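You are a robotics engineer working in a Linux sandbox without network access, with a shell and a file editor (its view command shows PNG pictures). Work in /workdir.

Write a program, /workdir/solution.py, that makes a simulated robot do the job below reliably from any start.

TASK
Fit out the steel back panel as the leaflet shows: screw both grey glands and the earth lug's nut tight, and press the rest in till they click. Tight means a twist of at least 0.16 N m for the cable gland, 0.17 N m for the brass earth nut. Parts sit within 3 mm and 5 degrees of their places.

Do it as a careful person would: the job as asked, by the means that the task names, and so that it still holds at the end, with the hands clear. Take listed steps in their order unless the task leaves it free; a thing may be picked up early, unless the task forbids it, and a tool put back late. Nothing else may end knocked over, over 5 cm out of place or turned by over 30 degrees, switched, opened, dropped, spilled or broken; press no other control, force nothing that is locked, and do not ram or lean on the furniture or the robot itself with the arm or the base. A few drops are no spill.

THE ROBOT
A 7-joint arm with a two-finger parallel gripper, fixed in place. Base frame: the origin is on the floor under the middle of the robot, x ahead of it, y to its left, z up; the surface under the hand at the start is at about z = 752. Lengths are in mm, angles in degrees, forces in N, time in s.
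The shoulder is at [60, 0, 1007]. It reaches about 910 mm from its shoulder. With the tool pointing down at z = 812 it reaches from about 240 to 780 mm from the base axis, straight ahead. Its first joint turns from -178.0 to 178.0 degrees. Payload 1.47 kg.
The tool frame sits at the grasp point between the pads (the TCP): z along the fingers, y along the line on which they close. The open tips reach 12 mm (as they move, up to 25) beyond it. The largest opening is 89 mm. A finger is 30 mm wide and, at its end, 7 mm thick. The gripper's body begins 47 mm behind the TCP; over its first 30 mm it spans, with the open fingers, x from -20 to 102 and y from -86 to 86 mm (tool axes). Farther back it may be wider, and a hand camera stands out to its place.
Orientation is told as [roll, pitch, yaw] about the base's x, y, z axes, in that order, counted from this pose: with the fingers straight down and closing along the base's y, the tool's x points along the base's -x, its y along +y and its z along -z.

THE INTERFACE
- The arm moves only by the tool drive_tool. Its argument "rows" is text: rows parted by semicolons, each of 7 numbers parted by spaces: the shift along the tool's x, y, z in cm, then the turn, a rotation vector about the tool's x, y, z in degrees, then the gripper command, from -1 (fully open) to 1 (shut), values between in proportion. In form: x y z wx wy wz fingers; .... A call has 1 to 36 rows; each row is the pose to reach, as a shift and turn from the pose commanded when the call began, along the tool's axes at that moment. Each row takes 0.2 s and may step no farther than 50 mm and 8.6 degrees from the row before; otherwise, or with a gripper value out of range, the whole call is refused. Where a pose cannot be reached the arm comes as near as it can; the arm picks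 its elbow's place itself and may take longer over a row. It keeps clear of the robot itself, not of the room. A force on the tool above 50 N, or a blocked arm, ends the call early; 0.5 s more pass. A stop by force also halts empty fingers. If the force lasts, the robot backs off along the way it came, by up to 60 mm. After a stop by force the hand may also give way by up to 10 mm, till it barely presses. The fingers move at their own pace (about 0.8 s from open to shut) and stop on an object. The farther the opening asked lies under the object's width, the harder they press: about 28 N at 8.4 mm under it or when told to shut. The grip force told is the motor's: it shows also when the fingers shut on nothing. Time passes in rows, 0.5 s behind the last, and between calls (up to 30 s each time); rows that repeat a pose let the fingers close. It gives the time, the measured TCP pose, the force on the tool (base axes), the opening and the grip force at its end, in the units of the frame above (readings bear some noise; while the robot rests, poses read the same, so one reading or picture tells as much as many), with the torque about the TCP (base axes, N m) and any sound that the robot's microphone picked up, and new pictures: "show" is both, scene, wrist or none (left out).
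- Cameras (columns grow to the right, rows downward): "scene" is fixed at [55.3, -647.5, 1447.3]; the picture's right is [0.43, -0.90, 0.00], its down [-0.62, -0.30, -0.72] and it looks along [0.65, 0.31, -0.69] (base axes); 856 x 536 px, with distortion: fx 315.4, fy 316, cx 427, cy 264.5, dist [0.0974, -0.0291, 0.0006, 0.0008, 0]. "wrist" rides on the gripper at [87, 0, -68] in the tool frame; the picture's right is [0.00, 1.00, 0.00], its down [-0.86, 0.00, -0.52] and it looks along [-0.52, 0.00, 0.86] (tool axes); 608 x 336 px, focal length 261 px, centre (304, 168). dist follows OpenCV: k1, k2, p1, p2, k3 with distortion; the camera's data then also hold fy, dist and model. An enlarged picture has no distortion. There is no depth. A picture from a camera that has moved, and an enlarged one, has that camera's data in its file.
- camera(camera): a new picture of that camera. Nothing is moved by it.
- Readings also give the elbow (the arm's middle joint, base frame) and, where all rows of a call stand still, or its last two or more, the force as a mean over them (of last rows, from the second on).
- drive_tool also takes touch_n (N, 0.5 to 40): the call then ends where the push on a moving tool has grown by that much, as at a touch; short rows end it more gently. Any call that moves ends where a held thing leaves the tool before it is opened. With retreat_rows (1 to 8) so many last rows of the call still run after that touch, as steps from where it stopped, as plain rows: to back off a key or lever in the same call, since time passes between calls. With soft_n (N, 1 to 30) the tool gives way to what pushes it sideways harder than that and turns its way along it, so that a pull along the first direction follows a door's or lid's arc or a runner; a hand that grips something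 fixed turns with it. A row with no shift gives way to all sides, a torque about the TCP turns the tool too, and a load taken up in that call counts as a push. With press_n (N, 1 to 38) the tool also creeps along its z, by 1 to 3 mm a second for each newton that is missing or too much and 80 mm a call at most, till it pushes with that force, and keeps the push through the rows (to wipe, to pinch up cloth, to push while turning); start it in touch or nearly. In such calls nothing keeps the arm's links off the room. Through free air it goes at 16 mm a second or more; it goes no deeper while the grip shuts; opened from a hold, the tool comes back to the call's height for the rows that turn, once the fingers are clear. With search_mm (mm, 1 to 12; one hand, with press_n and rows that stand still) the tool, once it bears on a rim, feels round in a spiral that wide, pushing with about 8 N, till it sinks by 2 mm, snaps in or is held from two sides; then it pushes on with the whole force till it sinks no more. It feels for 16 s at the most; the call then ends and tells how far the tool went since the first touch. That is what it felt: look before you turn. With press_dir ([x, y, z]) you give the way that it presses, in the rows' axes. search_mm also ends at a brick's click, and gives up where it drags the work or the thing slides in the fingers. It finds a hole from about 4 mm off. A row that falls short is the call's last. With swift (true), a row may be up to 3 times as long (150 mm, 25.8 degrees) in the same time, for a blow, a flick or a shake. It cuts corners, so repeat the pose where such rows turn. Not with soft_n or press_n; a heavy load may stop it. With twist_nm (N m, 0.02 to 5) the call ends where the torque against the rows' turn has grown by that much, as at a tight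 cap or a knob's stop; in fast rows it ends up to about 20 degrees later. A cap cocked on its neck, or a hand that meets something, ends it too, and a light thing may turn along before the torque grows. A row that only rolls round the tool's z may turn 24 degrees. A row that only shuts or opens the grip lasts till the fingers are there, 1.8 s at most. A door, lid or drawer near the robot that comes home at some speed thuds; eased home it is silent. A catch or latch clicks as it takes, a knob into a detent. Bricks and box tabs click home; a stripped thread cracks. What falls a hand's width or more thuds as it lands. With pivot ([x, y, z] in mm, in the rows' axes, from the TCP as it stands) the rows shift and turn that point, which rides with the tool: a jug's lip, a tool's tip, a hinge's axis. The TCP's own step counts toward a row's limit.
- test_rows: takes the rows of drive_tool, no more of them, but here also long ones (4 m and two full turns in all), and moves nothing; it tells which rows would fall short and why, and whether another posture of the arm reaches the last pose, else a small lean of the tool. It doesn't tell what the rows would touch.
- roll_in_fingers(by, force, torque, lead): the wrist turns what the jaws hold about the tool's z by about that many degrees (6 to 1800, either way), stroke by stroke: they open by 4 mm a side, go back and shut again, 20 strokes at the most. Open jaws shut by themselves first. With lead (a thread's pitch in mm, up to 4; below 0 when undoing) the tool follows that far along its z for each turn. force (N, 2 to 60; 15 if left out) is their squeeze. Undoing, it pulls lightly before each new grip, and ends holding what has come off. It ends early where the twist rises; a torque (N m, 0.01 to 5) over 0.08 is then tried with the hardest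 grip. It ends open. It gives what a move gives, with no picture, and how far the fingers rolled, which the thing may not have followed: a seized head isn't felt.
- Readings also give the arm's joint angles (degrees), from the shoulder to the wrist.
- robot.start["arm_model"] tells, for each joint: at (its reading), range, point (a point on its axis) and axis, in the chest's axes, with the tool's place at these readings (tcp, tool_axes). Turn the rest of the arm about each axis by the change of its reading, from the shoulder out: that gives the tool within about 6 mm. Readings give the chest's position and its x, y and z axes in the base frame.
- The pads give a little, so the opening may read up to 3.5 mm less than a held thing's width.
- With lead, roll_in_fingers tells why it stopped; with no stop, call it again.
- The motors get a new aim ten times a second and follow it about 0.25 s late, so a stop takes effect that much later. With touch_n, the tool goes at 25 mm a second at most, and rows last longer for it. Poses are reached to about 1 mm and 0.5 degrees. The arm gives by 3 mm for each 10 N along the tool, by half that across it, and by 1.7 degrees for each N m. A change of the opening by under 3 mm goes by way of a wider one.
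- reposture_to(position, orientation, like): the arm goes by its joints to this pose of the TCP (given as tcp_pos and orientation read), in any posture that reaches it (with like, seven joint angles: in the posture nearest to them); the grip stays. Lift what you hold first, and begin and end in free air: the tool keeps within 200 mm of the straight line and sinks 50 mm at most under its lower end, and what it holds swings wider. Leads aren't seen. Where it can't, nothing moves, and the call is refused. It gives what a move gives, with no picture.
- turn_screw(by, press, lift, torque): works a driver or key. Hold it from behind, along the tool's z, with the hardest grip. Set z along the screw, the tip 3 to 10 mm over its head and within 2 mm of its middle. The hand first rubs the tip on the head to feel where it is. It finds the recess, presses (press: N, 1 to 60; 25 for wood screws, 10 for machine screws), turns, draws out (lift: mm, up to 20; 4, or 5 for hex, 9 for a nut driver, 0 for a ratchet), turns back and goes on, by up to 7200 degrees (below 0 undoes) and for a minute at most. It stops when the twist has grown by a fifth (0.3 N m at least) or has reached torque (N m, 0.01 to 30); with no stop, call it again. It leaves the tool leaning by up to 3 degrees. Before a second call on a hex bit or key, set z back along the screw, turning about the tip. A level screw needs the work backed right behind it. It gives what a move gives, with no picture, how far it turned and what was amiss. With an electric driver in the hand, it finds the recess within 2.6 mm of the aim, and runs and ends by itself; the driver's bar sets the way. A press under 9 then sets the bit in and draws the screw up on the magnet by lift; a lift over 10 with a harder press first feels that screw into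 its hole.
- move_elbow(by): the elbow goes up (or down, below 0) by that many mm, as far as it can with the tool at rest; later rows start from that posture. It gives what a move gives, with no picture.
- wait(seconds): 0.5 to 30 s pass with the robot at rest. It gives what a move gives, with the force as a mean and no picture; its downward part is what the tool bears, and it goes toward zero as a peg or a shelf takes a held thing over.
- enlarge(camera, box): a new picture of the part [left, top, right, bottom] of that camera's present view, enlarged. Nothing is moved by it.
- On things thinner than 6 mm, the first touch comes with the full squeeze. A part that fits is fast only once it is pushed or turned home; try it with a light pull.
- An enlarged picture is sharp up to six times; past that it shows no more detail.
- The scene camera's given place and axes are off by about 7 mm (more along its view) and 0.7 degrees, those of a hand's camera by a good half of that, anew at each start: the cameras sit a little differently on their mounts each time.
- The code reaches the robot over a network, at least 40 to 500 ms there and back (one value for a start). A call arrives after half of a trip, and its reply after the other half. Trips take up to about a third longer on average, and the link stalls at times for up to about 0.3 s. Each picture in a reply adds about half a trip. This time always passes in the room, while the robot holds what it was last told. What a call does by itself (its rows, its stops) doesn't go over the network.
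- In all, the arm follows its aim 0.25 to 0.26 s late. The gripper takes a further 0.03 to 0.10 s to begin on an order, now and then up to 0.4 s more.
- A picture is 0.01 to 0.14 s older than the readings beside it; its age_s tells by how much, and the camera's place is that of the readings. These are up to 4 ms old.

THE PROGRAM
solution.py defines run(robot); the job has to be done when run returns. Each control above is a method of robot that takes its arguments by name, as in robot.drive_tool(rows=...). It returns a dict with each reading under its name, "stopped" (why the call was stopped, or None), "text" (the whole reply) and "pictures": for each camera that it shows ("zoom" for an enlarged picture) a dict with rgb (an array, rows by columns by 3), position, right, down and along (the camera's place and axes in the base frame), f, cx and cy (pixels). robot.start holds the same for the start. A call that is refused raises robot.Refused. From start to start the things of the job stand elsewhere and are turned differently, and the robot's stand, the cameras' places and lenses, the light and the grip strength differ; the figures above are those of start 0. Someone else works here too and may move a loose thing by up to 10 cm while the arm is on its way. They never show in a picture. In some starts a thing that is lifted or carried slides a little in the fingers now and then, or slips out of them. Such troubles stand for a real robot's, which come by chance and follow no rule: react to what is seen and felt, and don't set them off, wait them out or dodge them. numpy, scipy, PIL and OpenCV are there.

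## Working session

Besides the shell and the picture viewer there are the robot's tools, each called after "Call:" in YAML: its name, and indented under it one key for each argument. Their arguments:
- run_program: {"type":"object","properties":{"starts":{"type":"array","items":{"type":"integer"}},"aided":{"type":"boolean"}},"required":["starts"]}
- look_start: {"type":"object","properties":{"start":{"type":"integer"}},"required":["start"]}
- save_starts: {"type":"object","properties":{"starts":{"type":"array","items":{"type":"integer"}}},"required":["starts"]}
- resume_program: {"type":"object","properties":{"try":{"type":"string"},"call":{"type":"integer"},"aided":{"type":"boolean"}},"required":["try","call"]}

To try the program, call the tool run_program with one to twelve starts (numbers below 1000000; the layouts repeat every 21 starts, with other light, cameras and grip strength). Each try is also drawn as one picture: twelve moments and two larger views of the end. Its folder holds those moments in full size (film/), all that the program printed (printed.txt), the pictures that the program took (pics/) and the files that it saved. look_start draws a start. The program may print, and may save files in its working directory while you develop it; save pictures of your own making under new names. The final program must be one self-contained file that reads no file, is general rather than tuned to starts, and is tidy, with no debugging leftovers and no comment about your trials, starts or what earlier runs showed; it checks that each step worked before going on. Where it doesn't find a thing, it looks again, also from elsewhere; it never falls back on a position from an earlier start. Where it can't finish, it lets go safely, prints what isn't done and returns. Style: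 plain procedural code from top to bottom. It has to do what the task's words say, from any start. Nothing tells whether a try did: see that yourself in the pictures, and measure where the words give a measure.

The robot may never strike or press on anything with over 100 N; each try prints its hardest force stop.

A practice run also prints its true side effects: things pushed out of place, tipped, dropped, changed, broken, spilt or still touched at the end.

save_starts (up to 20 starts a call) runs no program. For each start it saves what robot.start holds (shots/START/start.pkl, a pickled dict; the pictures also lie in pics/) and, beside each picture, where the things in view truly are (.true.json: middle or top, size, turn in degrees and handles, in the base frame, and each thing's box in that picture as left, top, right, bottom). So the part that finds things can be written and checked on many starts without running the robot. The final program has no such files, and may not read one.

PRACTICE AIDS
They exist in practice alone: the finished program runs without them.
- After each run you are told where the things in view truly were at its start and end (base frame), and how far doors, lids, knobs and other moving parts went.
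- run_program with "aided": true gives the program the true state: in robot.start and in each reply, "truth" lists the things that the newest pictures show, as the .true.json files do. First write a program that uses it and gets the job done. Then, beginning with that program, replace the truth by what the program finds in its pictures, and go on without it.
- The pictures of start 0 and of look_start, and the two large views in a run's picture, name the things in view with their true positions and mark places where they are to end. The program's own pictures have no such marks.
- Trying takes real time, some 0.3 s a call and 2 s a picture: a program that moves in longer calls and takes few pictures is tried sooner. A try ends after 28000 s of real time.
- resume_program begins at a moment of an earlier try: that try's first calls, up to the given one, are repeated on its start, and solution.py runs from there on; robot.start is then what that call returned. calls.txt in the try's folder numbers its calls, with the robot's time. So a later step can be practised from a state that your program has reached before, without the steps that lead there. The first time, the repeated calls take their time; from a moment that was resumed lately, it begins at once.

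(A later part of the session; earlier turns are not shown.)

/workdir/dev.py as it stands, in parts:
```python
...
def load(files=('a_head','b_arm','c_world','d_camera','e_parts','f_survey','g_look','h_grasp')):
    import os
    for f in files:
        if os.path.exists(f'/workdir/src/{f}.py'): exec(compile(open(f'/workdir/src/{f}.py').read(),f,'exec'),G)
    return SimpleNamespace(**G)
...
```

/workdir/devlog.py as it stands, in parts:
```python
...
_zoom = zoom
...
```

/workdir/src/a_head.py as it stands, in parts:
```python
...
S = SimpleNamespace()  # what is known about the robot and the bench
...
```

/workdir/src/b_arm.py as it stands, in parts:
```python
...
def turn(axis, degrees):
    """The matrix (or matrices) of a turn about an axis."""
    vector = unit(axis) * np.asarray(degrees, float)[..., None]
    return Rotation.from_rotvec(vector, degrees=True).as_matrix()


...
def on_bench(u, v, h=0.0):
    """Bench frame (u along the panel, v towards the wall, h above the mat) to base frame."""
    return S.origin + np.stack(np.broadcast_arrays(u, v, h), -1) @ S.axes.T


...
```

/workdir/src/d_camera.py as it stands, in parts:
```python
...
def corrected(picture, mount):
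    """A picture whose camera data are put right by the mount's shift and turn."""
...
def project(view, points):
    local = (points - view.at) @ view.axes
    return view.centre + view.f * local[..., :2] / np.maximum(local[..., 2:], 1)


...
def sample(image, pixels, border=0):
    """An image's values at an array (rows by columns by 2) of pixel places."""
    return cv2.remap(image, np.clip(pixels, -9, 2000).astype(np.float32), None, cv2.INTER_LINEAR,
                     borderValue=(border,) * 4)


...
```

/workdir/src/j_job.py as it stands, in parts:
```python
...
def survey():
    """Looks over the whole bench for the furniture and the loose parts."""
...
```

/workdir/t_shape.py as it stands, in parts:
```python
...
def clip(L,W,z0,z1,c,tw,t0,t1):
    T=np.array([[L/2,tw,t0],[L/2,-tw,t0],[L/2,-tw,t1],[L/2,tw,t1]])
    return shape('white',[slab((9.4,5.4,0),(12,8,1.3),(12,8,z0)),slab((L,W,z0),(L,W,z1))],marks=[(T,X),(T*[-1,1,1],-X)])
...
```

```bash
cd /workdir; cut -c1-260 runs/018_start0/log.txt
```

```text
119 origin [474.8  200.29 739.65] mount [-2.52  0.28 -3.42 -0.09 -0.29  0.04] yaw 179.96
119 [('black', 1.46, 56, -144.0, -180.0), ('black', 1.34, 44, -332.0, 84.0), ('blue', 1.11, 32, -446.0, -20.0), ('blue', 1.1, 30, -220.0, -2.0), ('blue', 1.07, 28, -108.0, 138.0), ('black', 0.96, 24, -366.0, -176.0), ('white', 0.96, 25, 312.0, 292.0), ('white'
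147 inspect white 0.96 -> gland 0.73 [311.3 294.4  18.5] t0 3 truth cable gland e[-0.1  0.8  0.1] t0
147 --- grasp gland direct True lean 0 tool 0 x 0 open 38 rest 0
165 last look 0.72 [0.1 0.3 0. ]
178 at grasp [ 0.  -0.2  0.2] None
182 gripped 29.2 [0.5, -0.6, -0.5]
182 LOST 29.2
201 inspect white 0.73 -> gland 0.72 [310.8 295.2  18.5] t0 2 truth cable gland e[-0.2  0.2  0.1] t0
201 --- grasp gland direct True lean 0 tool 0 x 0 open 38 rest 0
210 last look 0.73 [-0.2 -0.1  0. ]
222 at grasp [-0.6  0.5  0.6] None
228 gripped 28.7 [1.1, -0.1, 1.0]
238 hold 0.63 [-0.8 -0.   0.3] 0.9 truth cable gland e[-0.   0.  -0.8] t0
248 lowered [ 0.8 -0.1  4.9] 7.8 [0.9, -0.4, 1.2]
309 roll [112.5 -61.6  66.2] ['fingers rolled: 1070.0', 'strokes: 7']
332 roll [111.1 -61.1  66.4] ['fingers rolled: 40.0', 'strokes: 2', 'stopped: the twist at the wrist rose to the torque asked for']
337 SEATED gland 0.32 [0.2 0.1 0.3] truth cable gland e[-0.3  0.3 -0.3] t0
353 inspect white 0.93 -> clip 0.74 [  40.8 -159.9   10.8] t0 3 truth cable clip e[-0.1  0.6 -0.5] t0
378 inspect white 0.92 -> gland 0.62 [356.  142.2  18.4] t0 3 truth cable gland e[-0.3  0.2  0.1] t0
378 --- grasp gland direct True lean 0 tool 0 x 4 open 38 rest 0
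392 last look 0.5 [0.  0.3 0. ]
404 at grasp [ 0.1  0.7 -0.5] None
410 gripped 28.9 [0.1, 0.0, -0.1]
421 hold 0.64 [-0.7 -0.5  0. ] 1.0 truth cable gland e[-0.3  0.4 -0.2] t1
431 lowered [ 0.6 -0.4  5. ] 7.8 [-0.8, 0.5, -0.5]
493 roll [ 48.  -61.5  67. ] ['fingers rolled: 1060.0', 'strokes: 7']
513 roll [ 48.1 -61.1  67.2] ['fingers rolled: 11.0', 'strokes: 2', 'stopped: the twist at the wrist rose to the torque asked for']
518 SEATED gland 0.30 [0.2 0.1 0.2] truth cable gland e[-0.2  0.3 -0.3] t0
539 inspect blue 1.11 -> grommet 0.75 [-447.   -19.4   13.2] t0 3 truth stepped grommet e[-0.3  0.3  0.8] t0
539 --- grasp grommet direct False lean 15 tool 15 x 0 open 41 rest 0
552 last look 0.75 [0.  0.1 0. ]
565 at grasp [ 0.1 -0.6  0.4] None
572 gripped 30.0 [0.2, -0.5, 0.1]
583 hold 0.62 [-0.6 -0.1 -0.6] -0.8 truth stepped grommet e[-0.1  0.7 -0.3] t3
594 put [470.  18.   0.] [-0.5 -0.7  0. ] [0.3, 0.2, 0.2] True
616 inspect blue 0.75 -> grommet 0.76 [469.8  17.2  13.2] t0 3 truth stepped grommet e[-0.4  0.5  0.8] t0
616 --- grasp grommet direct True lean 0 tool 0 x 0 open 41 rest 0
626 last look 0.74 [0.2 0.2 0. ]
638 at grasp [ 0.5 -0.  -0.5] None
644 gripped 29.6 [0.4, -0.6, 0.4]
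656 hold 0.59 [-0.6 -0.1 -0.2] -1.2 truth stepped grommet e[-0.6  0.3 -0.8] t0
666 press 12 3 [0.3, 0.4, 1.3] ['the tool went since the first touch: [-0.8, -1.0, -5.8]', 'heard: snap', 'stopped in row 5: it sank and bears again, or is held from two sides; the commanded pose i']
666 depth [ 0.  -0.7 -1.2]
671 SEATED grommet 0.74 [-0.1 -0.2 -0.3] truth stepped grommet e[-0.2  0.3 -0.2] t0
688 inspect blue 1.10 -> grommet 0.75 [-220.8   -3.1   24.1] t4 3 truth stepped grommet e[-0.1  0.1 -0.3] t4
688 --- grasp grommet direct True lean 0 tool 0 x -8 open 41 rest 0
697 last look 0.74 [ 0.2 -0.1  0. ]
707 at grasp [ 1.1  1.3 -1.3] None
713 gripped 29.6 [-1.1, -0.9, 0.9]
723 hold 0.55 [-1.1 -0.1  1.6] -5.5 truth stepped grommet e[-0.4 -0.4 -0.7] t5
732 press 12 3 [0.5, 0.5, -0.3] ['the tool went since the first touch: [-0.6, -0.7, -6.1]', 'heard: snap', 'stopped in row 5: it sank and bears again, or is held from two sides; the commanded pose i']
732 depth [-0.6 -0.8 -0.6]
738 SEATED grommet 0.73 [-0.2 -0.2 -0.2] truth stepped grommet e[-0.2  0.3 -0.2] t0
758 inspect blue 1.07 -> grommet 0.60 [-107.9  138.9   15.1] t48 3 truth stepped grommet e[-0.2  0.1 -0.3] t48
758 --- grasp grommet direct False lean 60 tool 12 x -7 open 41 rest 0
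770 last look 0.72 [0.3 0.2 0.1]
783 at grasp [-0.4 -0.1  0.1] None
789 gripped 29.5 [-0.5, -0.4, -0.8]
800 hold 0.60 [ 0.1  0.5 -0.2] 0.6 truth stepped grommet e[0.  0.7 0.5] t1
808 put [470.  48.   0.] [0.1 0.4 0.6] [-0.6, 0.8, 0.6] True
830 inspect blue 0.60 -> grommet 0.75 [469.3  47.9  13. ] t0 3 truth stepped grommet e[-0.6 -0.1  0.7] t0
830 --- grasp grommet direct True lean 0 tool 0 x 0 open 41 rest 0
842 last look 0.75 [0.2 0.1 0. ]
852 at grasp [-0.9  0.2 -0.5] None
858 gripped 29.8 [-0.2, 0.1, -1.0]
871 hold 0.60 [-0.3 -0.2  0.5] -1.3 truth stepped grommet e[-0.7 -0.3 -1.1] t0
881 press 12 3 [-0.5, -0.1, 0.3] ['the tool went since the first touch: [-0.3, -1.0, -5.2]', 'heard: snap', 'stopped in row 5: it sank and bears again, or is held from two sides; the commanded pose i']
881 depth [ 0.1 -0.8 -0.5]
886 SEATED grommet 0.74 [-0.2 -0.1 -0.1] truth stepped grommet e[-0.1  0.3 -0.2] t0
886 --- grasp clip direct True lean 0 tool 0 x 0 open 27 rest 0
892 last look 0.66 [0. 0. 0.]
901 at grasp [ 0.1  0.9 -0.7] None
907 gripped 16.0 [0.4, -0.2, 0.2]
916 hold 0.48 [-0.  -0.1  0.3] -0.3 truth cable clip e[-0.6 -0.2 -1.6] t1
925 press 12 3 [-0.2, 0.8, -0.3] ['the tool went since the first touch: [0.4, 0.2, -0.8]', 'heard: snap', 'stopped in row 5: it sank and bears again, or is held from two sides; the commanded pose i']
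925 depth [ 0.4 -0.4  0.4]
930 SEATED clip 0.31 [-0.  -0.5  1.8] truth cable clip e[-0.3  0.3 -0.8] t0
946 inspect white 0.89 -> clip 0.76 [308.9 137.9  11.3] t43 3 truth cable clip e[-0.6  0.3 -0.1] t43
968 inspect sleeve 0.50 -> lug 0.66 [283.   95.1  27.8] t0 3 truth earth lug e[-0.3  0.2  0.5] t0
968 --- grasp clip direct False lean 45 tool 2 x -9 open 27 rest 0
979 last look 0.79 [ 0.2 -0.2  0.1]
988 at grasp [ 1.  -0.1 -0.4] None
994 gripped 16.2 [-0.1, 0.5, -0.7]
1006 hold 0.58 [-0.4 -0.  -1.8] -7.9 truth cable clip e[0.2 0.6 0.9] t1
1012 put [470.  48.   0.] [0.1 0.3 1.5] [0.5, -0.7, 0.6] True
1034 inspect white 0.76 -> clip 0.63 [471.9  46.3  11.1] t1 3 truth cable clip e[-0.3  0.4 -0.3] t0
1034 --- grasp clip direct True lean 0 tool 0 x 0 open 27 rest 0
1041 last look 0.69 [-0.2  0.3  0. ]
1054 at grasp [-0.9 -0.2 -0. ] None
1060 gripped 15.9 [0.5, -0.4, -0.4]
1070 hold 0.50 [-0.4 -0.2  0.3] -0.3 truth cable clip e[-0.7  0.5 -0.8] t0
1080 press 12 3 [0.2, 0.3, 0.2] ['the tool went since the first touch: [-0.1, -0.2, -0.7]', 'heard: snap', 'stopped in row 5: it sank and bears again, or is held from two sides; the commanded pose i']
1080 depth [ 0.4 -0.   0.4]
1085 SEATED clip 0.28 [ 0.  -0.1  0.7] truth cable clip e[-0.3  0.3 -0.8] t0
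1102 inspect white 0.86 -> clip 0.85 [ 384.8 -158.9   11. ] t1 3 truth cable clip e[-0.4  0.6 -0.3] t0
1102 --- grasp clip direct True lean 0 tool 0 x 4 open 27 rest 0
1116 last look 0.45 [0.1 0.1 0. ]
1129 at grasp [-1.   0.3  0.1] None
1135 gripped 15.9 [-0.4, -0.1, 1.1]
1146 hold 0.52 [-0.1 -0.2  0.1] 0.5 truth cable clip e[-0.1  0.1 -0.5] t0
1155 press 12 3 [0.9, -0.2, 0.5] ['the tool went since the first touch: [-0.3, -0.1, -0.7]', 'heard: snap', 'stopped in row 5: it sank and bears again, or is held from two sides; the commanded pose i']
1155 depth [ 0.4 -0.2  0.3]
1160 SEATED clip 0.31 [ 0.  -0.4  1.6] truth cable clip e[-0.2  0.3 -0.8] t0
1177 inspect black 1.46 -> grille 0.43 [-137.2 -176.5    8.5] t0 3 truth vent grille e[0.4 0.6 0.1] t0
1177 --- grasp grille direct True lean 0 tool 0 x 0 open 65 rest 0
1190 last look 0.57 [-0.1 -0.3  0. ]
1202 at grasp [-0.7 -0.5 -0.7] None
1208 gripped 54.3 [1.0, 0.7, 0.8]
1217 hold 0.60 [-0.4 -0.3  0.6] -0.6 truth vent grille e[-0.  -0.2 -0.4] t0
1226 press 12 3 [-0.1, 0.3, 0.1] ['the tool went since the first touch: [-0.3, -0.4, -0.8]', 'heard: snap', 'stopped in row 5: it sank and bears again, or is held from two sides; the commanded pose i']
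1226 depth [0.1 0.3 0.3]
1231 SEATED grille 0.50 [ 0.2  0.  -0. ] truth vent grille e[-0.2  0.2 -0.8] t0
1248 inspect green 0.92 -> green lamp 0.64 [ 216.5 -174.3   15. ] t1 3 truth green signal lamp e[-0.7 -0.1  0.7] t0
1248 --- grasp green lamp direct False lean 15 tool 15 x -0 open 34 rest 0
1260 last look 0.67 [0.3 0.1 0. ]
1273 at grasp [ 0.5 -0.2  0.1] None
1278 gripped 22.7 [0.3, -0.2, 0.3]
1286 hold 0.53 [-0.4 -0.2  0.1] 2.7 truth green signal lamp e[-0.8  0.4 -0.1] t1
1297 put [ 460. -102.    0.] [ 0.3 -0.4  0. ] [-0.5, 0.2, 0.7] True
1318 inspect green 0.64 -> green lamp 0.63 [ 460.1 -101.6   15. ] t1 3 truth green signal lamp e[-0.2  0.3  0.7] t0
1318 --- grasp green lamp direct True lean 0 tool 0 x 0 open 34 rest 0
1327 last look 0.71 [0.3 0.  0.1]
1340 at grasp [-1.  -0.3 -0.5] None
1346 gripped 22.7 [-0.2, -0.2, -0.2]
1355 hold 0.57 [ 0.1 -0.3 -0.2] 1.5 truth green signal lamp e[-0.2 -0.2 -0.5] t0
1364 press 12 3 [0.2, -0.3, 0.4] ['the tool went since the first touch: [-0.3, -0.4, -0.8]', 'heard: snap', 'stopped in row 5: it sank and bears again, or is held from two sides; the commanded pose i']
1364 depth [-0.2 -0.7 -0.7]
1370 SEATED green lamp 0.50 [-0.3 -0.1 -0.2] truth green signal lamp e[-0.2  0.2 -0.2] t0
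1386 inspect red 0.92 -> red lamp 0.69 [102.9 136.   15.1] t1 3 truth red signal lamp e[-0.3  0.3  0.8] t0
1386 --- grasp red lamp direct True lean 0 tool 0 x 0 open 34 rest 0
1394 last look 0.77 [ 0.3 -0.1  0.1]
1407 at grasp [ 0.2 -0.2 -0.7] None
1410 gripped 22.6 [-0.4, -0.9, -0.6]
1416 hold 0.56 [-0.1 -0.4 -0.3] 0.1 truth red signal lamp e[-0.3  0.7 -0.5] t1
1426 press 12 3 [1.1, -0.3, 0.7] ['the tool went since the first touch: [0.1, 0.3, -0.8]', 'heard: snap', 'stopped in row 5: it sank and bears again, or is held from two sides; the commanded pose i']
1426 depth [ 0.3 -0.3 -0.7]
1431 SEATED red lamp 0.78 [-0.4  0.   0.3] truth red signal lamp e[-0.3  0.2 -0.2] t0
1431 --- grasp lug direct True lean 0 tool 0 x 10 open 26 rest 0
1438 last look 0.65 [0.1 0.1 0. ]
1451 at grasp [ 0.5  1.  -0.9] None
1455 gripped 11.9 [-0.2, -0.5, 0.0]
1462 hold 0.60 [-0.   0.1 -0.3] -0.6 truth earth lug e[-0.3  0.6 -0.1] t0
1475 lug [0. 0. 0.] [-0.4  0.2 13.9] [0.9, 0.9, -0.4]
1482 lug [1. 0. 0.] [ 0.9  0.4 14.5] [0.2, -0.2, 1.0]
1496 lug [0.5 0.9 0. ] [ 0.   1.4 -0.3] [-0.4, 0.4, 0.8]
1501 SEATED lug 0.53 [-0.4 -0.  -0.5] truth earth lug e[-0.1 -0.1  0.1] t0
1519 inspect brass 0.79 -> nut 0.62 [338.1 -22.7  25.1] t1 3 no truth
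1519 --- grasp nut direct True lean 0 tool 0 x 0 open 34 rest 0
1528 last look 0.67 [0.3 0.1 0. ]
1540 at grasp [0.6 0.  0.1] None
1546 gripped 23.6 [-0.1, 0.6, 0.7]
1555 hold 0.54 [-0.  -0.1 -0.2] 0.6 no truth
1568 lowered [-0.6 -0.6  5.2] 14.3 [0.0, -0.2, -0.2]
1629 roll [-154.3   -0.    70.8] ['fingers rolled: 1100.0', 'strokes: 7']
1705 roll [-153.5    0.3   68.6] ['fingers rolled: 1031.0', 'strokes: 8', 'stopped: the twist at the wrist rose to the torque asked for']
1710 SEATED nut 0.55 [-0.1 -0.1 -0.3] truth earth lug e[-0.1 14.3  6.4] t0
1748 inspect black 1.34 -> buffer 0.01 [-305.1   91.5   17.4] t66 5 no truth
1777 inspect black 0.96 -> buffer 0.63 [-367.  -176.7   10.5] t2 3 truth rubber buffer e[0.4 0.4 0.2] t0
1777 --- grasp buffer direct True lean 0 tool 0 x 0 open 37 rest 0
1786 last look 0.68 [ 0.2  0.1 -0. ]
1798 at grasp [-0.3 -0.6 -1. ] None
1805 gripped 26.2 [0.4, -1.0, 0.0]
1816 hold 0.52 [-1.6 -0.2 -1. ] 0.1 truth rubber buffer e[-1.4  0.6 -1.4] t1
1826 press 12 3 [-0.2, -0.7, 0.4] ['the tool went since the first touch: [0.4, -0.3, -0.8]', 'heard: snap', 'stopped in row 5: it sank and bears again, or is held from two sides; the commanded pose i']
1826 depth [ 0.8 -0.4 -2.1]
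1831 SEATED buffer 0.65 [ 0.1 -0.  -0.7] truth rubber buffer e[-0.3  0.2 -0.7] t0
1847 inspect black 0.92 -> buffer 0.66 [-316.3 -180.2   10.4] t2 3 truth rubber buffer e[-0.2  0.7  0.1] t0
1847 --- grasp buffer direct True lean 0 tool 0 x 0 open 37 rest 0
1857 last look 0.7 [-0.1  0.1 -0. ]
1868 at grasp [ 0.3 -0.2 -0.2] None
1874 gripped 25.8 [-1.1, 0.1, 0.1]
1885 hold 0.50 [-2.3 -0.2 -0.1] 0.0 truth rubber buffer e[-0.7  0.1 -0.6] t1
1896 press 12 3 [0.8, -0.4, 0.4] ['the tool went since the first touch: [-1.4, -0.3, -7.2]', 'heard: snap', 'stopped in row 5: it sank and bears again, or is held from two sides; the commanded pose i']
1896 depth [-1.  -0.2 -0.5]
1901 SEATED buffer 0.64 [ 0.   0.1 -0.5] truth rubber buffer e[-0.1  0.2 -0.7] t0
1919 inspect black 0.91 -> buffer 0.67 [-285.6  180.3   10.4] t2 3 truth rubber buffer e[-0.7  0.7  0.1] t0
1919 --- grasp buffer direct False lean 15 tool 15 x -0 open 37 rest 0
1932 last look 0.64 [0.1 0.2 0.1]
1945 at grasp [-0.6  0.2  0.1] None
1952 gripped 26.0 [1.0, 0.2, 0.3]
1956 heard ['snap', 'snap', 'snap', 'snap', 'snap', 'snap', 'snap', 'snap', 'snap', 'snap', 'snap'] cpu 139
```

```bash
cd /workdir && cut -c1-260 runs/018_start13/log.txt | tail -n +20
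```

```text
344 roll [ 48.1 -61.2  66. ] ['fingers rolled: 1040.0', 'strokes: 7']
365 roll [ 48.6 -61.2  66.2] ['fingers rolled: 21.0', 'strokes: 2', 'stopped: the twist at the wrist rose to the torque asked for']
368 SEATED gland 0.26 [0.1 0.2 0.9] truth cable gland e[-0.  -0.1 -0.2] t0
380 inspect blue 1.11 -> grommet 0.71 [  22.7 -152.8   13.3] t0 3 truth stepped grommet e[0.2 0.2 1.1] t0
380 --- grasp grommet direct False lean 15 tool 15 x -0 open 41 rest 0
391 last look 0.72 [-0.1  0.8 -0.1]
401 at grasp [ 0.6 -0.  -0.7] None
405 gripped 30.6 [-0.4, 0.1, -0.4]
416 LOST 0.0
444 inspect blue 0.71 -> grommet -0.14 [   9.6 -138.3   15.3] t116 5 no truth
462 inspect blue 1.11 -> grommet 0.67 [-428.1  -84.3   13.4] t0 3 truth stepped grommet e[ 0.2 -0.   1.2] t0
462 --- grasp grommet direct True lean 0 tool 0 x 0 open 41 rest 0
471 last look 0.66 [ 0.  -0.1  0.1]
481 at grasp [ 0.1 -0.6  0.3] None
484 gripped 29.9 [0.8, -0.3, -0.1]
494 LOST 0.0
522 inspect blue 0.67 -> grommet -0.08 [-412.  -102.6   16.1] t66 5 no truth
545 inspect blue 1.11 -> grommet 0.72 [-443.5  108.1   13.3] t0 3 truth stepped grommet e[-0.3  0.2  1.1] t0
545 --- grasp grommet direct True lean 0 tool 0 x 0 open 41 rest 0
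551 last look 0.66 [-0.3  0.3  0.1]
561 at grasp [0.4 0.9 0.3] None
565 gripped 30.2 [0.2, -0.2, 0.2]
574 hold 0.50 [-0.8 -0.4 -0.2] -0.4 truth stepped grommet e[-0.7  0.8  0.1] t3
583 press 12 3 [0.2, -0.1, 0.9] ['the tool went since the first touch: [-0.1, 0.5, -0.5]', 'stopped in row 5: it sank and bears again, or is held from two sides; the commanded pose i']
583 depth [ 0.   0.5 -0.6]
585 press 20 0 [-8.4, 0.3, 18.3] ['heard: snap']
585 depth [ 0.1  0.5 -0.8]
592 SEATED grommet 0.71 [-0.4  0.8 -0.2] truth stepped grommet e[ 0.  -0.1 -0.1] t0
592 SURVEY AGAIN
653 inspect blue 1.07 -> grommet 0.50 [ -70.6 -155.8   15.5] t48 3 truth stepped grommet e[0.3 0.5 0.3] t47
667 inspect black 1.47 -> grille 0.52 [-136.9 -168.3   10.7] t3 3 truth vent grille e[-0.1 -0.1 -0.5] t3
667 --- grasp grommet direct False lean 30 tool 18 x 3 open 41 rest 0
678 last look 0.75 [-0.2  0.6 -0. ]
688 at grasp [0.1 1.3 0.3] None
692 gripped 29.9 [0.1, 0.3, 0.4]
701 hold 0.61 [-0.1  0.  -0.3] 0.3 truth stepped grommet e[0.5 0.7 0.1] t3
710 put [-500. -142.    0.] [0.1 0.3 0.4] [0.0, -0.3, 0.5] True
727 inspect blue 0.50 -> grommet 0.74 [-500.5 -142.6   13.5] t0 3 truth stepped grommet e[0.  0.5 1.2] t0
727 --- grasp grommet direct True lean 0 tool 0 x 0 open 41 rest 0
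735 last look 0.69 [-0. -0.  0.]
745 at grasp [0.5 0.6 0. ] None
750 gripped 30.4 [-0.6, -0.5, -1.2]
755 hold 0.44 [-1.4 -0.3 -0.3] -3.0 truth stepped grommet e[-0.3 -1.4 -1.1] t5
764 press 12 3 [2.3, 0.0, -0.3] ['the tool went since the first touch: [0.1, 0.0, -4.9]', 'heard: snap', 'stopped in row 5: it sank and bears again, or is held from two sides; the commanded pose i']
764 depth [ 0.3 -0.3 -1.3]
768 SEATED grommet 0.67 [-0.6 -0.1 -0.3] truth stepped grommet e[ 0.1 -0.1 -0.1] t0
768 SURVEY AGAIN
809 SURVEY AGAIN
856 SURVEY AGAIN
906 heard ['snap', 'snap'] cpu 108
```

```bash
cd /workdir && cat > ov.py <<'E'
import sys,glob,cv2,numpy as np
fs=[f for a in sys.argv[1:] for f in sorted(glob.glob(a))][:48]
ims=[cv2.imread(f) for f in fs]; n=6 if len(ims)<=30 else 8
while len(ims)%n: ims.append(ims[0]*0)
m=np.vstack([np.hstack(ims[i:i+n]) for i in range(0,len(ims),n)])
if n==8: m=cv2.resize(m,None,fx=.8,fy=.8,interpolation=cv2.INTER_AREA)
cv2.imwrite('viz/m.png',m); print(len(fs))
E
python3 ov.py 'runs/018_start0/ov_*_hold.jpg' 'runs/018_start0/ov_00[24]*seat.jpg'; head -24 runs/018_start13/log.txt | cut -c1-200; grep -n -E " (40[3-9]|41[0-7])\.[0-9] " runs/018_start13/calls.txt | cut -c1-220 | head -20; tail -5 runs/018_start0/calls.txt | cut -c1-200
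```

```text
21
83 origin [475.03 -50.22 739.79] mount [-1.11 -1.76 -0.49 -0.09 -0.11 -0.12] yaw 179.93
83 [('black', 1.46, 56, -140.0, -156.0), ('black', 1.32, 40, -328.0, 86.0), ('blue', 1.11, 29, 22.0, -152.0), ('blue', 1.11, 31, -426.0, -84.0), ('blue', 1.11, 31, -442.0, 108.0), ('white', 0.99, 27, 
103 inspect white 0.99 -> gland 0.61 [357.6 142.4  18.5] t0 3 truth cable gland e[0.1 0.1 0.3] t0
103 --- grasp gland direct True lean 0 tool 0 x 0 open 38 rest 0
114 last look 0.59 [-0.2  0.5  0. ]
124 at grasp [-0.   0.1  0.5] None
129 gripped 28.9 [-0.7, 0.9, 0.6]
138 hold 0.61 [-0.6 -0.6 -0.5] 0.6 truth cable gland e[ 0.   0.8 -0.3] t0
145 lowered [ 0.1 -0.   4.6] 7.8 [1.4, 0.3, -0.7]
206 roll [112.1 -61.8  65. ] ['fingers rolled: 1050.0', 'strokes: 7']
227 roll [112.4 -61.5  64.8] ['fingers rolled: 21.0', 'strokes: 2', 'stopped: the twist at the wrist rose to the torque asked for']
231 SEATED gland 0.28 [0.3 0.2 0.2] truth cable gland e[-0.1 -0.1 -0.2] t0
246 inspect white 0.96 -> gland 0.70 [207.7 171.7  18.7] t0 3 truth cable gland e[ 0.5 -0.2  0.5] t0
246 --- grasp gland direct True lean 0 tool 0 x -0 open 38 rest 0
254 last look 0.62 [0.2 0.3 0. ]
264 at grasp [ 0.2 -0.3  0.8] None
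268 gripped 28.7 [0.1, 0.1, 0.4]
275 hold 0.62 [-0.2 -0.3 -0.3] 0.3 truth cable gland e[ 0.1  0.7 -0.6] t0
282 lowered [0.1 0.  4.7] 7.8 [-0.3, 0.0, -1.0]
344 roll [ 48.1 -61.2  66. ] ['fingers rolled: 1040.0', 'strokes: 7']
365 roll [ 48.6 -61.2  66.2] ['fingers rolled: 21.0', 'strokes: 2', 'stopped: the twist at the wrist rose to the torque asked for']
368 SEATED gland 0.26 [0.1 0.2 0.9] truth cable gland e[-0.  -0.1 -0.2] t0
380 inspect blue 1.11 -> grommet 0.71 [  22.7 -152.8   13.3] t0 3 truth stepped grommet e[0.2 0.2 1.1] t0
380 --- grasp grommet direct False lean 15 tool 15 x -0 open 41 rest 0
186:186 403.8 s drive_tool
187:187 405.3 s drive_tool
188:188 406.7 s drive_tool
189:189 407.9 s drive_tool
190:190 409.1 s reposture_to
191:191 411.2 s reposture_to
192:192 411.9 s reposture_to
193:193 414.2 s reposture_to
194:194 415.8 s drive_tool
901 1949.5 s drive_tool
902 1951.5 s drive_tool
903 1953.3 s drive_tool
904 1954.8 s drive_tool
905 1956.4 s drive_tool
```

View /workdir/viz/m.png

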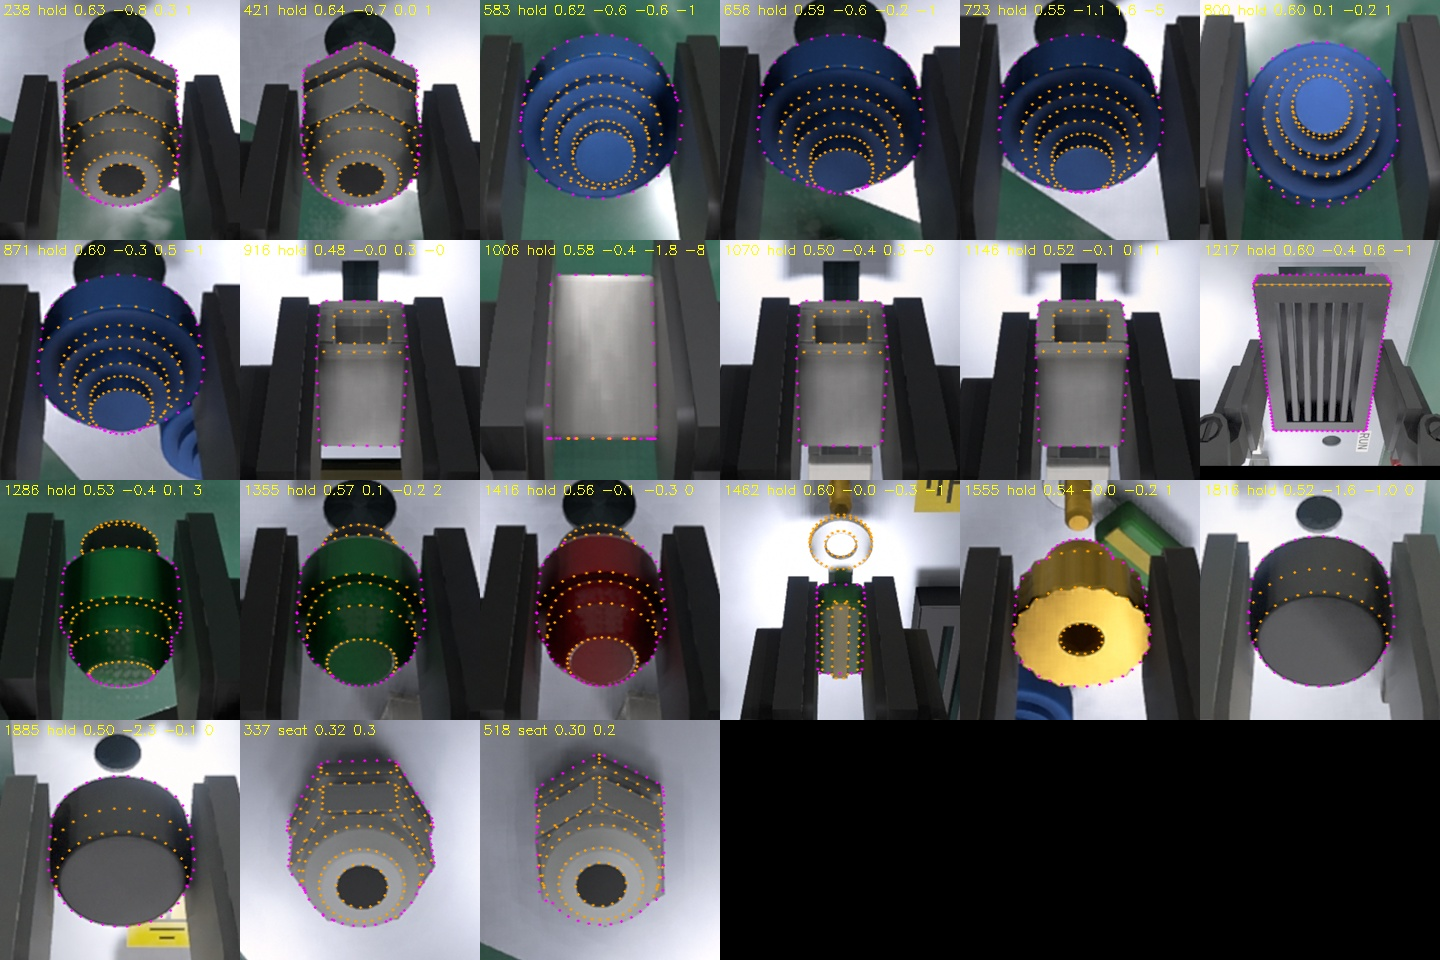

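```bash
cd /workdir && python3 - <<'E'
import pickle,glob
for k in (11,12,15,17,19):
    for o in pickle.load(open(f'viz/fit{k}.pkl','rb'))[:-1]:
        if o['n']=='gland': print(o['s'])
E
grep -n "pick(" runs/010_start0/solution.py | head; ls runs/018_start13/pics | wc -l; grep enlarge runs/018_start13/calls.txt | awk '{printf "%s:%s ",$1,$2}' | cut -c1-3000; cat runs/018_start13/pics/004_zoom.json; du -sh runs; df -h . | tail -1
```

```text
11:11 gland 0.63 (clip 0.18) tilt 0/0 e [ 1.  -0.5  0.4] yaw 29.6
11:17 gland 0.70 (clip 0.19) tilt 0/0 e [0.6 0.3 0.4] yaw 30.0
12:9 gland 0.60 (clip 0.14) tilt 0/0 e [ 0.1 -0.6  0.4] yaw -29.8
12:16 gland 0.69 (clip 0.17) tilt 0/0 e [-0.1 -0.7  0.7] yaw -29.7
15:13 gland 0.61 (clip 0.19) tilt 1/0 e [ 0.5 -0.9 -0.1] yaw 29.8
15:16 gland 0.57 (clip 0.19) tilt 94/93 e [ 0.2  0.  -0.3]
17:9 gland 0.51 (clip 0.17) tilt 0/0 e [-0.9 -0.2  0.5] yaw 29.9
17:17 gland 0.75 (clip 0.20) tilt 0/0 e [ 0.2 -0.2  0.3] yaw -29.6
19:9 gland 0.74 (clip 0.18) tilt 0/0 e [-1.3  0.4  0.3] yaw -29.7
19:11 gland 0.68 (clip 0.18) tilt 1/0 e [-0.7  0.5  0.5] yaw -29.6
94:def pick(p,yaw,w,z,extra=16):
103:    pick([617,-156],201,25,758)
114:    pick([298,337],116+90+0-90,54,749.5)
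121:    pick([570,-83-10],90,11,764.2,20)
344
3:5.1 6:8.2 9:13.6 13:17.6 16:20.5 19:24.9 22:28.4 25:31.3 28:36.2 32:40.4 37:50.1 38:50.2 41:52.9 42:53.0 46:57.1 47:57.2 50:59.9 51:60.0 54:62.2 55:62.3 58:66.1 59:66.2 62:69.2 63:69.3 66:73.2 67:73.3 70:75.5 71:75.6 74:78.4 75:78.5 78:82.7 79:82.8 83:93.0 86:99.1 89:103.0 93:114.4 111:137.6 122:231.0 126:237.3 129:242.9 132:246.5 136:253.9 152:275.0 163:368.4 167:372.4 170:375.3 173:380.1 177:391.4 199:423.0 202:426.7 205:431.0 209:440.9 212:443.8 216:454.8 219:457.9 222:461.7 226:471.0 246:499.0 249:502.1 252:506.8 257:518.4 261:522.6 265:535.3 268:541.4 271:544.8 275:551.0 291:573.5 304:591.9 309:599.9 310:600.1 313:602.7 314:602.8 318:606.9 319:607.0 322:611.1 323:611.2 326:613.4 327:613.5 330:617.3 331:617.4 334:620.3 335:620.4 338:622.7 339:622.8 342:626.5 343:626.6 346:630.8 347:630.9 350:635.0 351:635.2 355:646.6 358:649.6 361:652.7 365:660.9 368:663.9 371:667.5 375:677.9 393:701.3 405:720.5 408:723.7 411:726.8 415:735.5 430:755.3 439:768.3 444:775.1 445:775.2 448:777.9 449:778.0 453:782.1 454:782.2 457:786.3 458:786.4 461:788.7 462:788.8 465:791.2 466:791.4 469:794.2 470:794.4 473:798.2 474:798.3 477:802.0 478:802.1 481:804.9 482:805.0 485:809.2 486:809.3 491:823.1 492:823.2 495:825.8 496:825.9 500:829.9 501:830.0 504:833.4 505:833.5 508:837.2 509:837.3 512:841.1 513:841.2 516:844.1 517:844.2 520:848.0 521:848.1 524:850.3 525:850.4 528:853.2 529:853.3 532:856.1 533:856.2 538:868.5 539:868.6 542:871.2 543:871.4 547:875.4 548:875.5 551:879.6 552:879.8 555:881.9 556:882.0 559:885.8 560:885.9 563:889.0 564:889.1 567:892.9 568:893.0 571:895.2 572:895.4 575:898.0 576:898.1 579:901.0 580:901.1 
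1.2G	runs
/dev/vda        252G  2.9G   79G   4% /cat: runs/018_start13/pics/004_zoom.json: No such file or directory
```

```bash
cd /workdir && ls runs/018_start13/pics | head -8; cat runs/018_start13/pics/003_zoom.json; cat > t_diff.py <<'E'
import numpy as np,dev,cv2,json,glob,sys
from PIL import Image
M=dev.load(); S=M.S
def pic(run,n):
    d=json.load(open(f'runs/{run}/pics/{n:03d}_zoom.json')); d['rgb']=np.array(Image.open(f'runs/{run}/pics/{n:03d}_zoom.png').convert('RGB')); return d
if __name__=='__main__':
    dev.survey(M,13); S.origin=np.array([475.03,-50.22,739.79]); S.mount=np.array([-1.11,-1.76,-0.49,-0.09,-0.11,-0.12]); S.axes=M.turn(M.Z,179.93-180-90)
    nums=[int(f.split('/')[-1][:3]) for f in sorted(glob.glob('runs/018_start13/pics/*_zoom.json'))]
    A=[n for n in nums if 37<=n<=79]; B=[n for n in nums if 444<=n<=486]; print(len(A),len(B))
    u,v=np.meshgrid(np.arange(-230,230,1.),np.arange(130,-130,-1.)); P=M.on_bench(u,v,41); rows=[]
    for a,b in zip(A,B):
        va,vb=(M.corrected(pic('018_start13',n),S.mount) for n in (a,b))
        ia,ib=(M.sample(np.float32(x.rgb),M.project(x,P),np.nan) for x in (va,vb))
        if np.isfinite(ia).mean()>0.15: rows.append(np.nan_to_num(np.hstack([ia,ib,3*np.abs(ia-ib)])).clip(0,255))
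    m=np.vstack(rows[:7]).astype(np.uint8); print(len(rows)); cv2.imwrite('viz/m.png',cv2.resize(m,None,fx=.8,fy=.8)[...,::-1])
E
python3 t_diff.py
```

```text
000_scene.json
000_scene.png
000_wrist.json
000_wrist.png
003_zoom.json
003_zoom.png
007_zoom.json
007_zoom.png
{"position": [517.2, -202.3, 1256.4], "right": [-0.4054, -0.9141, 0.002], "down": [-0.9016, 0.4002, 0.1646], "along": [-0.1513, 0.065, -0.9863], "f": 261.1, "cx": 304.0, "cy": 168.0, "age_s": 0.022}17 7
6
```

View /workdir/viz/m.png

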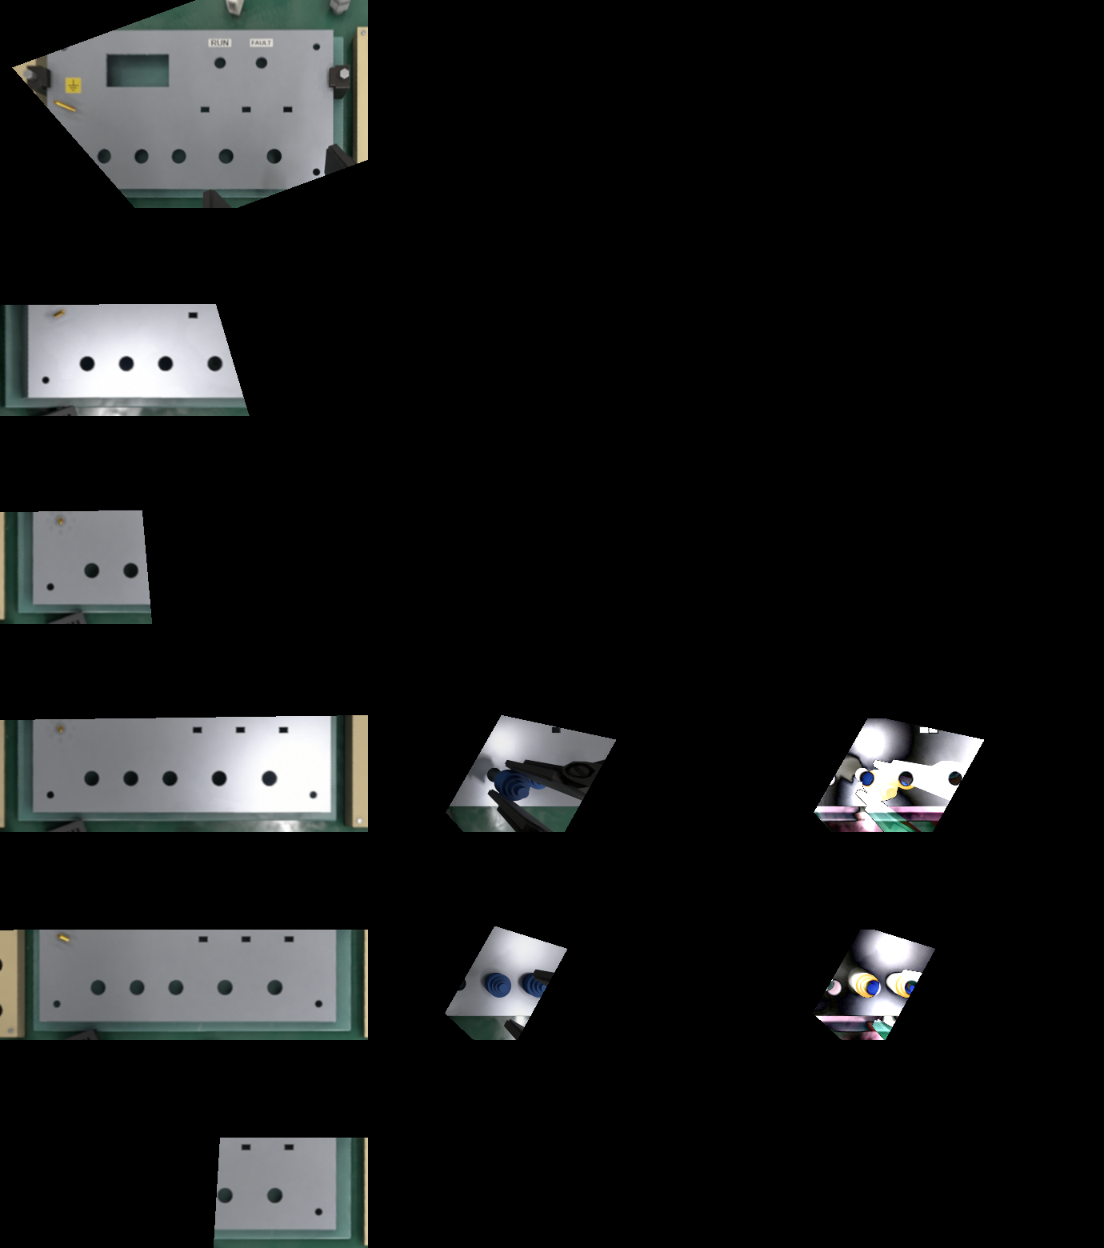

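```bash
cd /workdir && cat > t_diff.py <<'E'
import numpy as np,dev,cv2,json,glob,sys
from PIL import Image
M=dev.load(); S=M.S
def pic(f):
    d=json.load(open(f)); d['rgb']=np.array(Image.open(f[:-4]+'png').convert('RGB')); return d
def surveys(run):
    F=[f for f in sorted(glob.glob(f'runs/{run}/pics/*_zoom.json')) if abs(json.load(open(f))['f']-433.5)<1.5 and json.load(open(f))['position'][2]>1200]
    return [[M.corrected(pic(f),S.mount) for f in F[i:i+22]] for i in range(0,len(F),22)]
def s13():
    dev.survey(M,13); S.origin=np.array([475.03,-50.22,739.79]); S.mount=np.array([-1.11,-1.76,-0.49,-0.09,-0.11,-0.12]); S.axes=M.turn(M.Z,179.93-180-90)
    return surveys('018_start13')
if __name__=='__main__':
    V=s13(); print([len(v) for v in V])
    u,v=np.meshgrid(np.arange(-230,230,1.),np.arange(130,-130,-1.)); P=M.on_bench(u,v,41); rows=[]
    for va,vb in zip(V[0],V[2]):
        ia,ib=(M.sample(np.float32(x.rgb),M.project(x,P),np.nan) for x in (va,vb))
        if np.isfinite(ia).mean()>0.15: rows.append(np.nan_to_num(np.hstack([ia,ib,3*np.abs(ia-ib)])).clip(0,255))
    m=np.vstack(rows[2:9]).astype(np.uint8); print(len(rows)); cv2.imwrite('viz/m.png',cv2.resize(m,None,fx=.8,fy=.8)[...,::-1])
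E
python3 t_diff.py
```

```text
[22, 22, 22, 22, 22]
14
```

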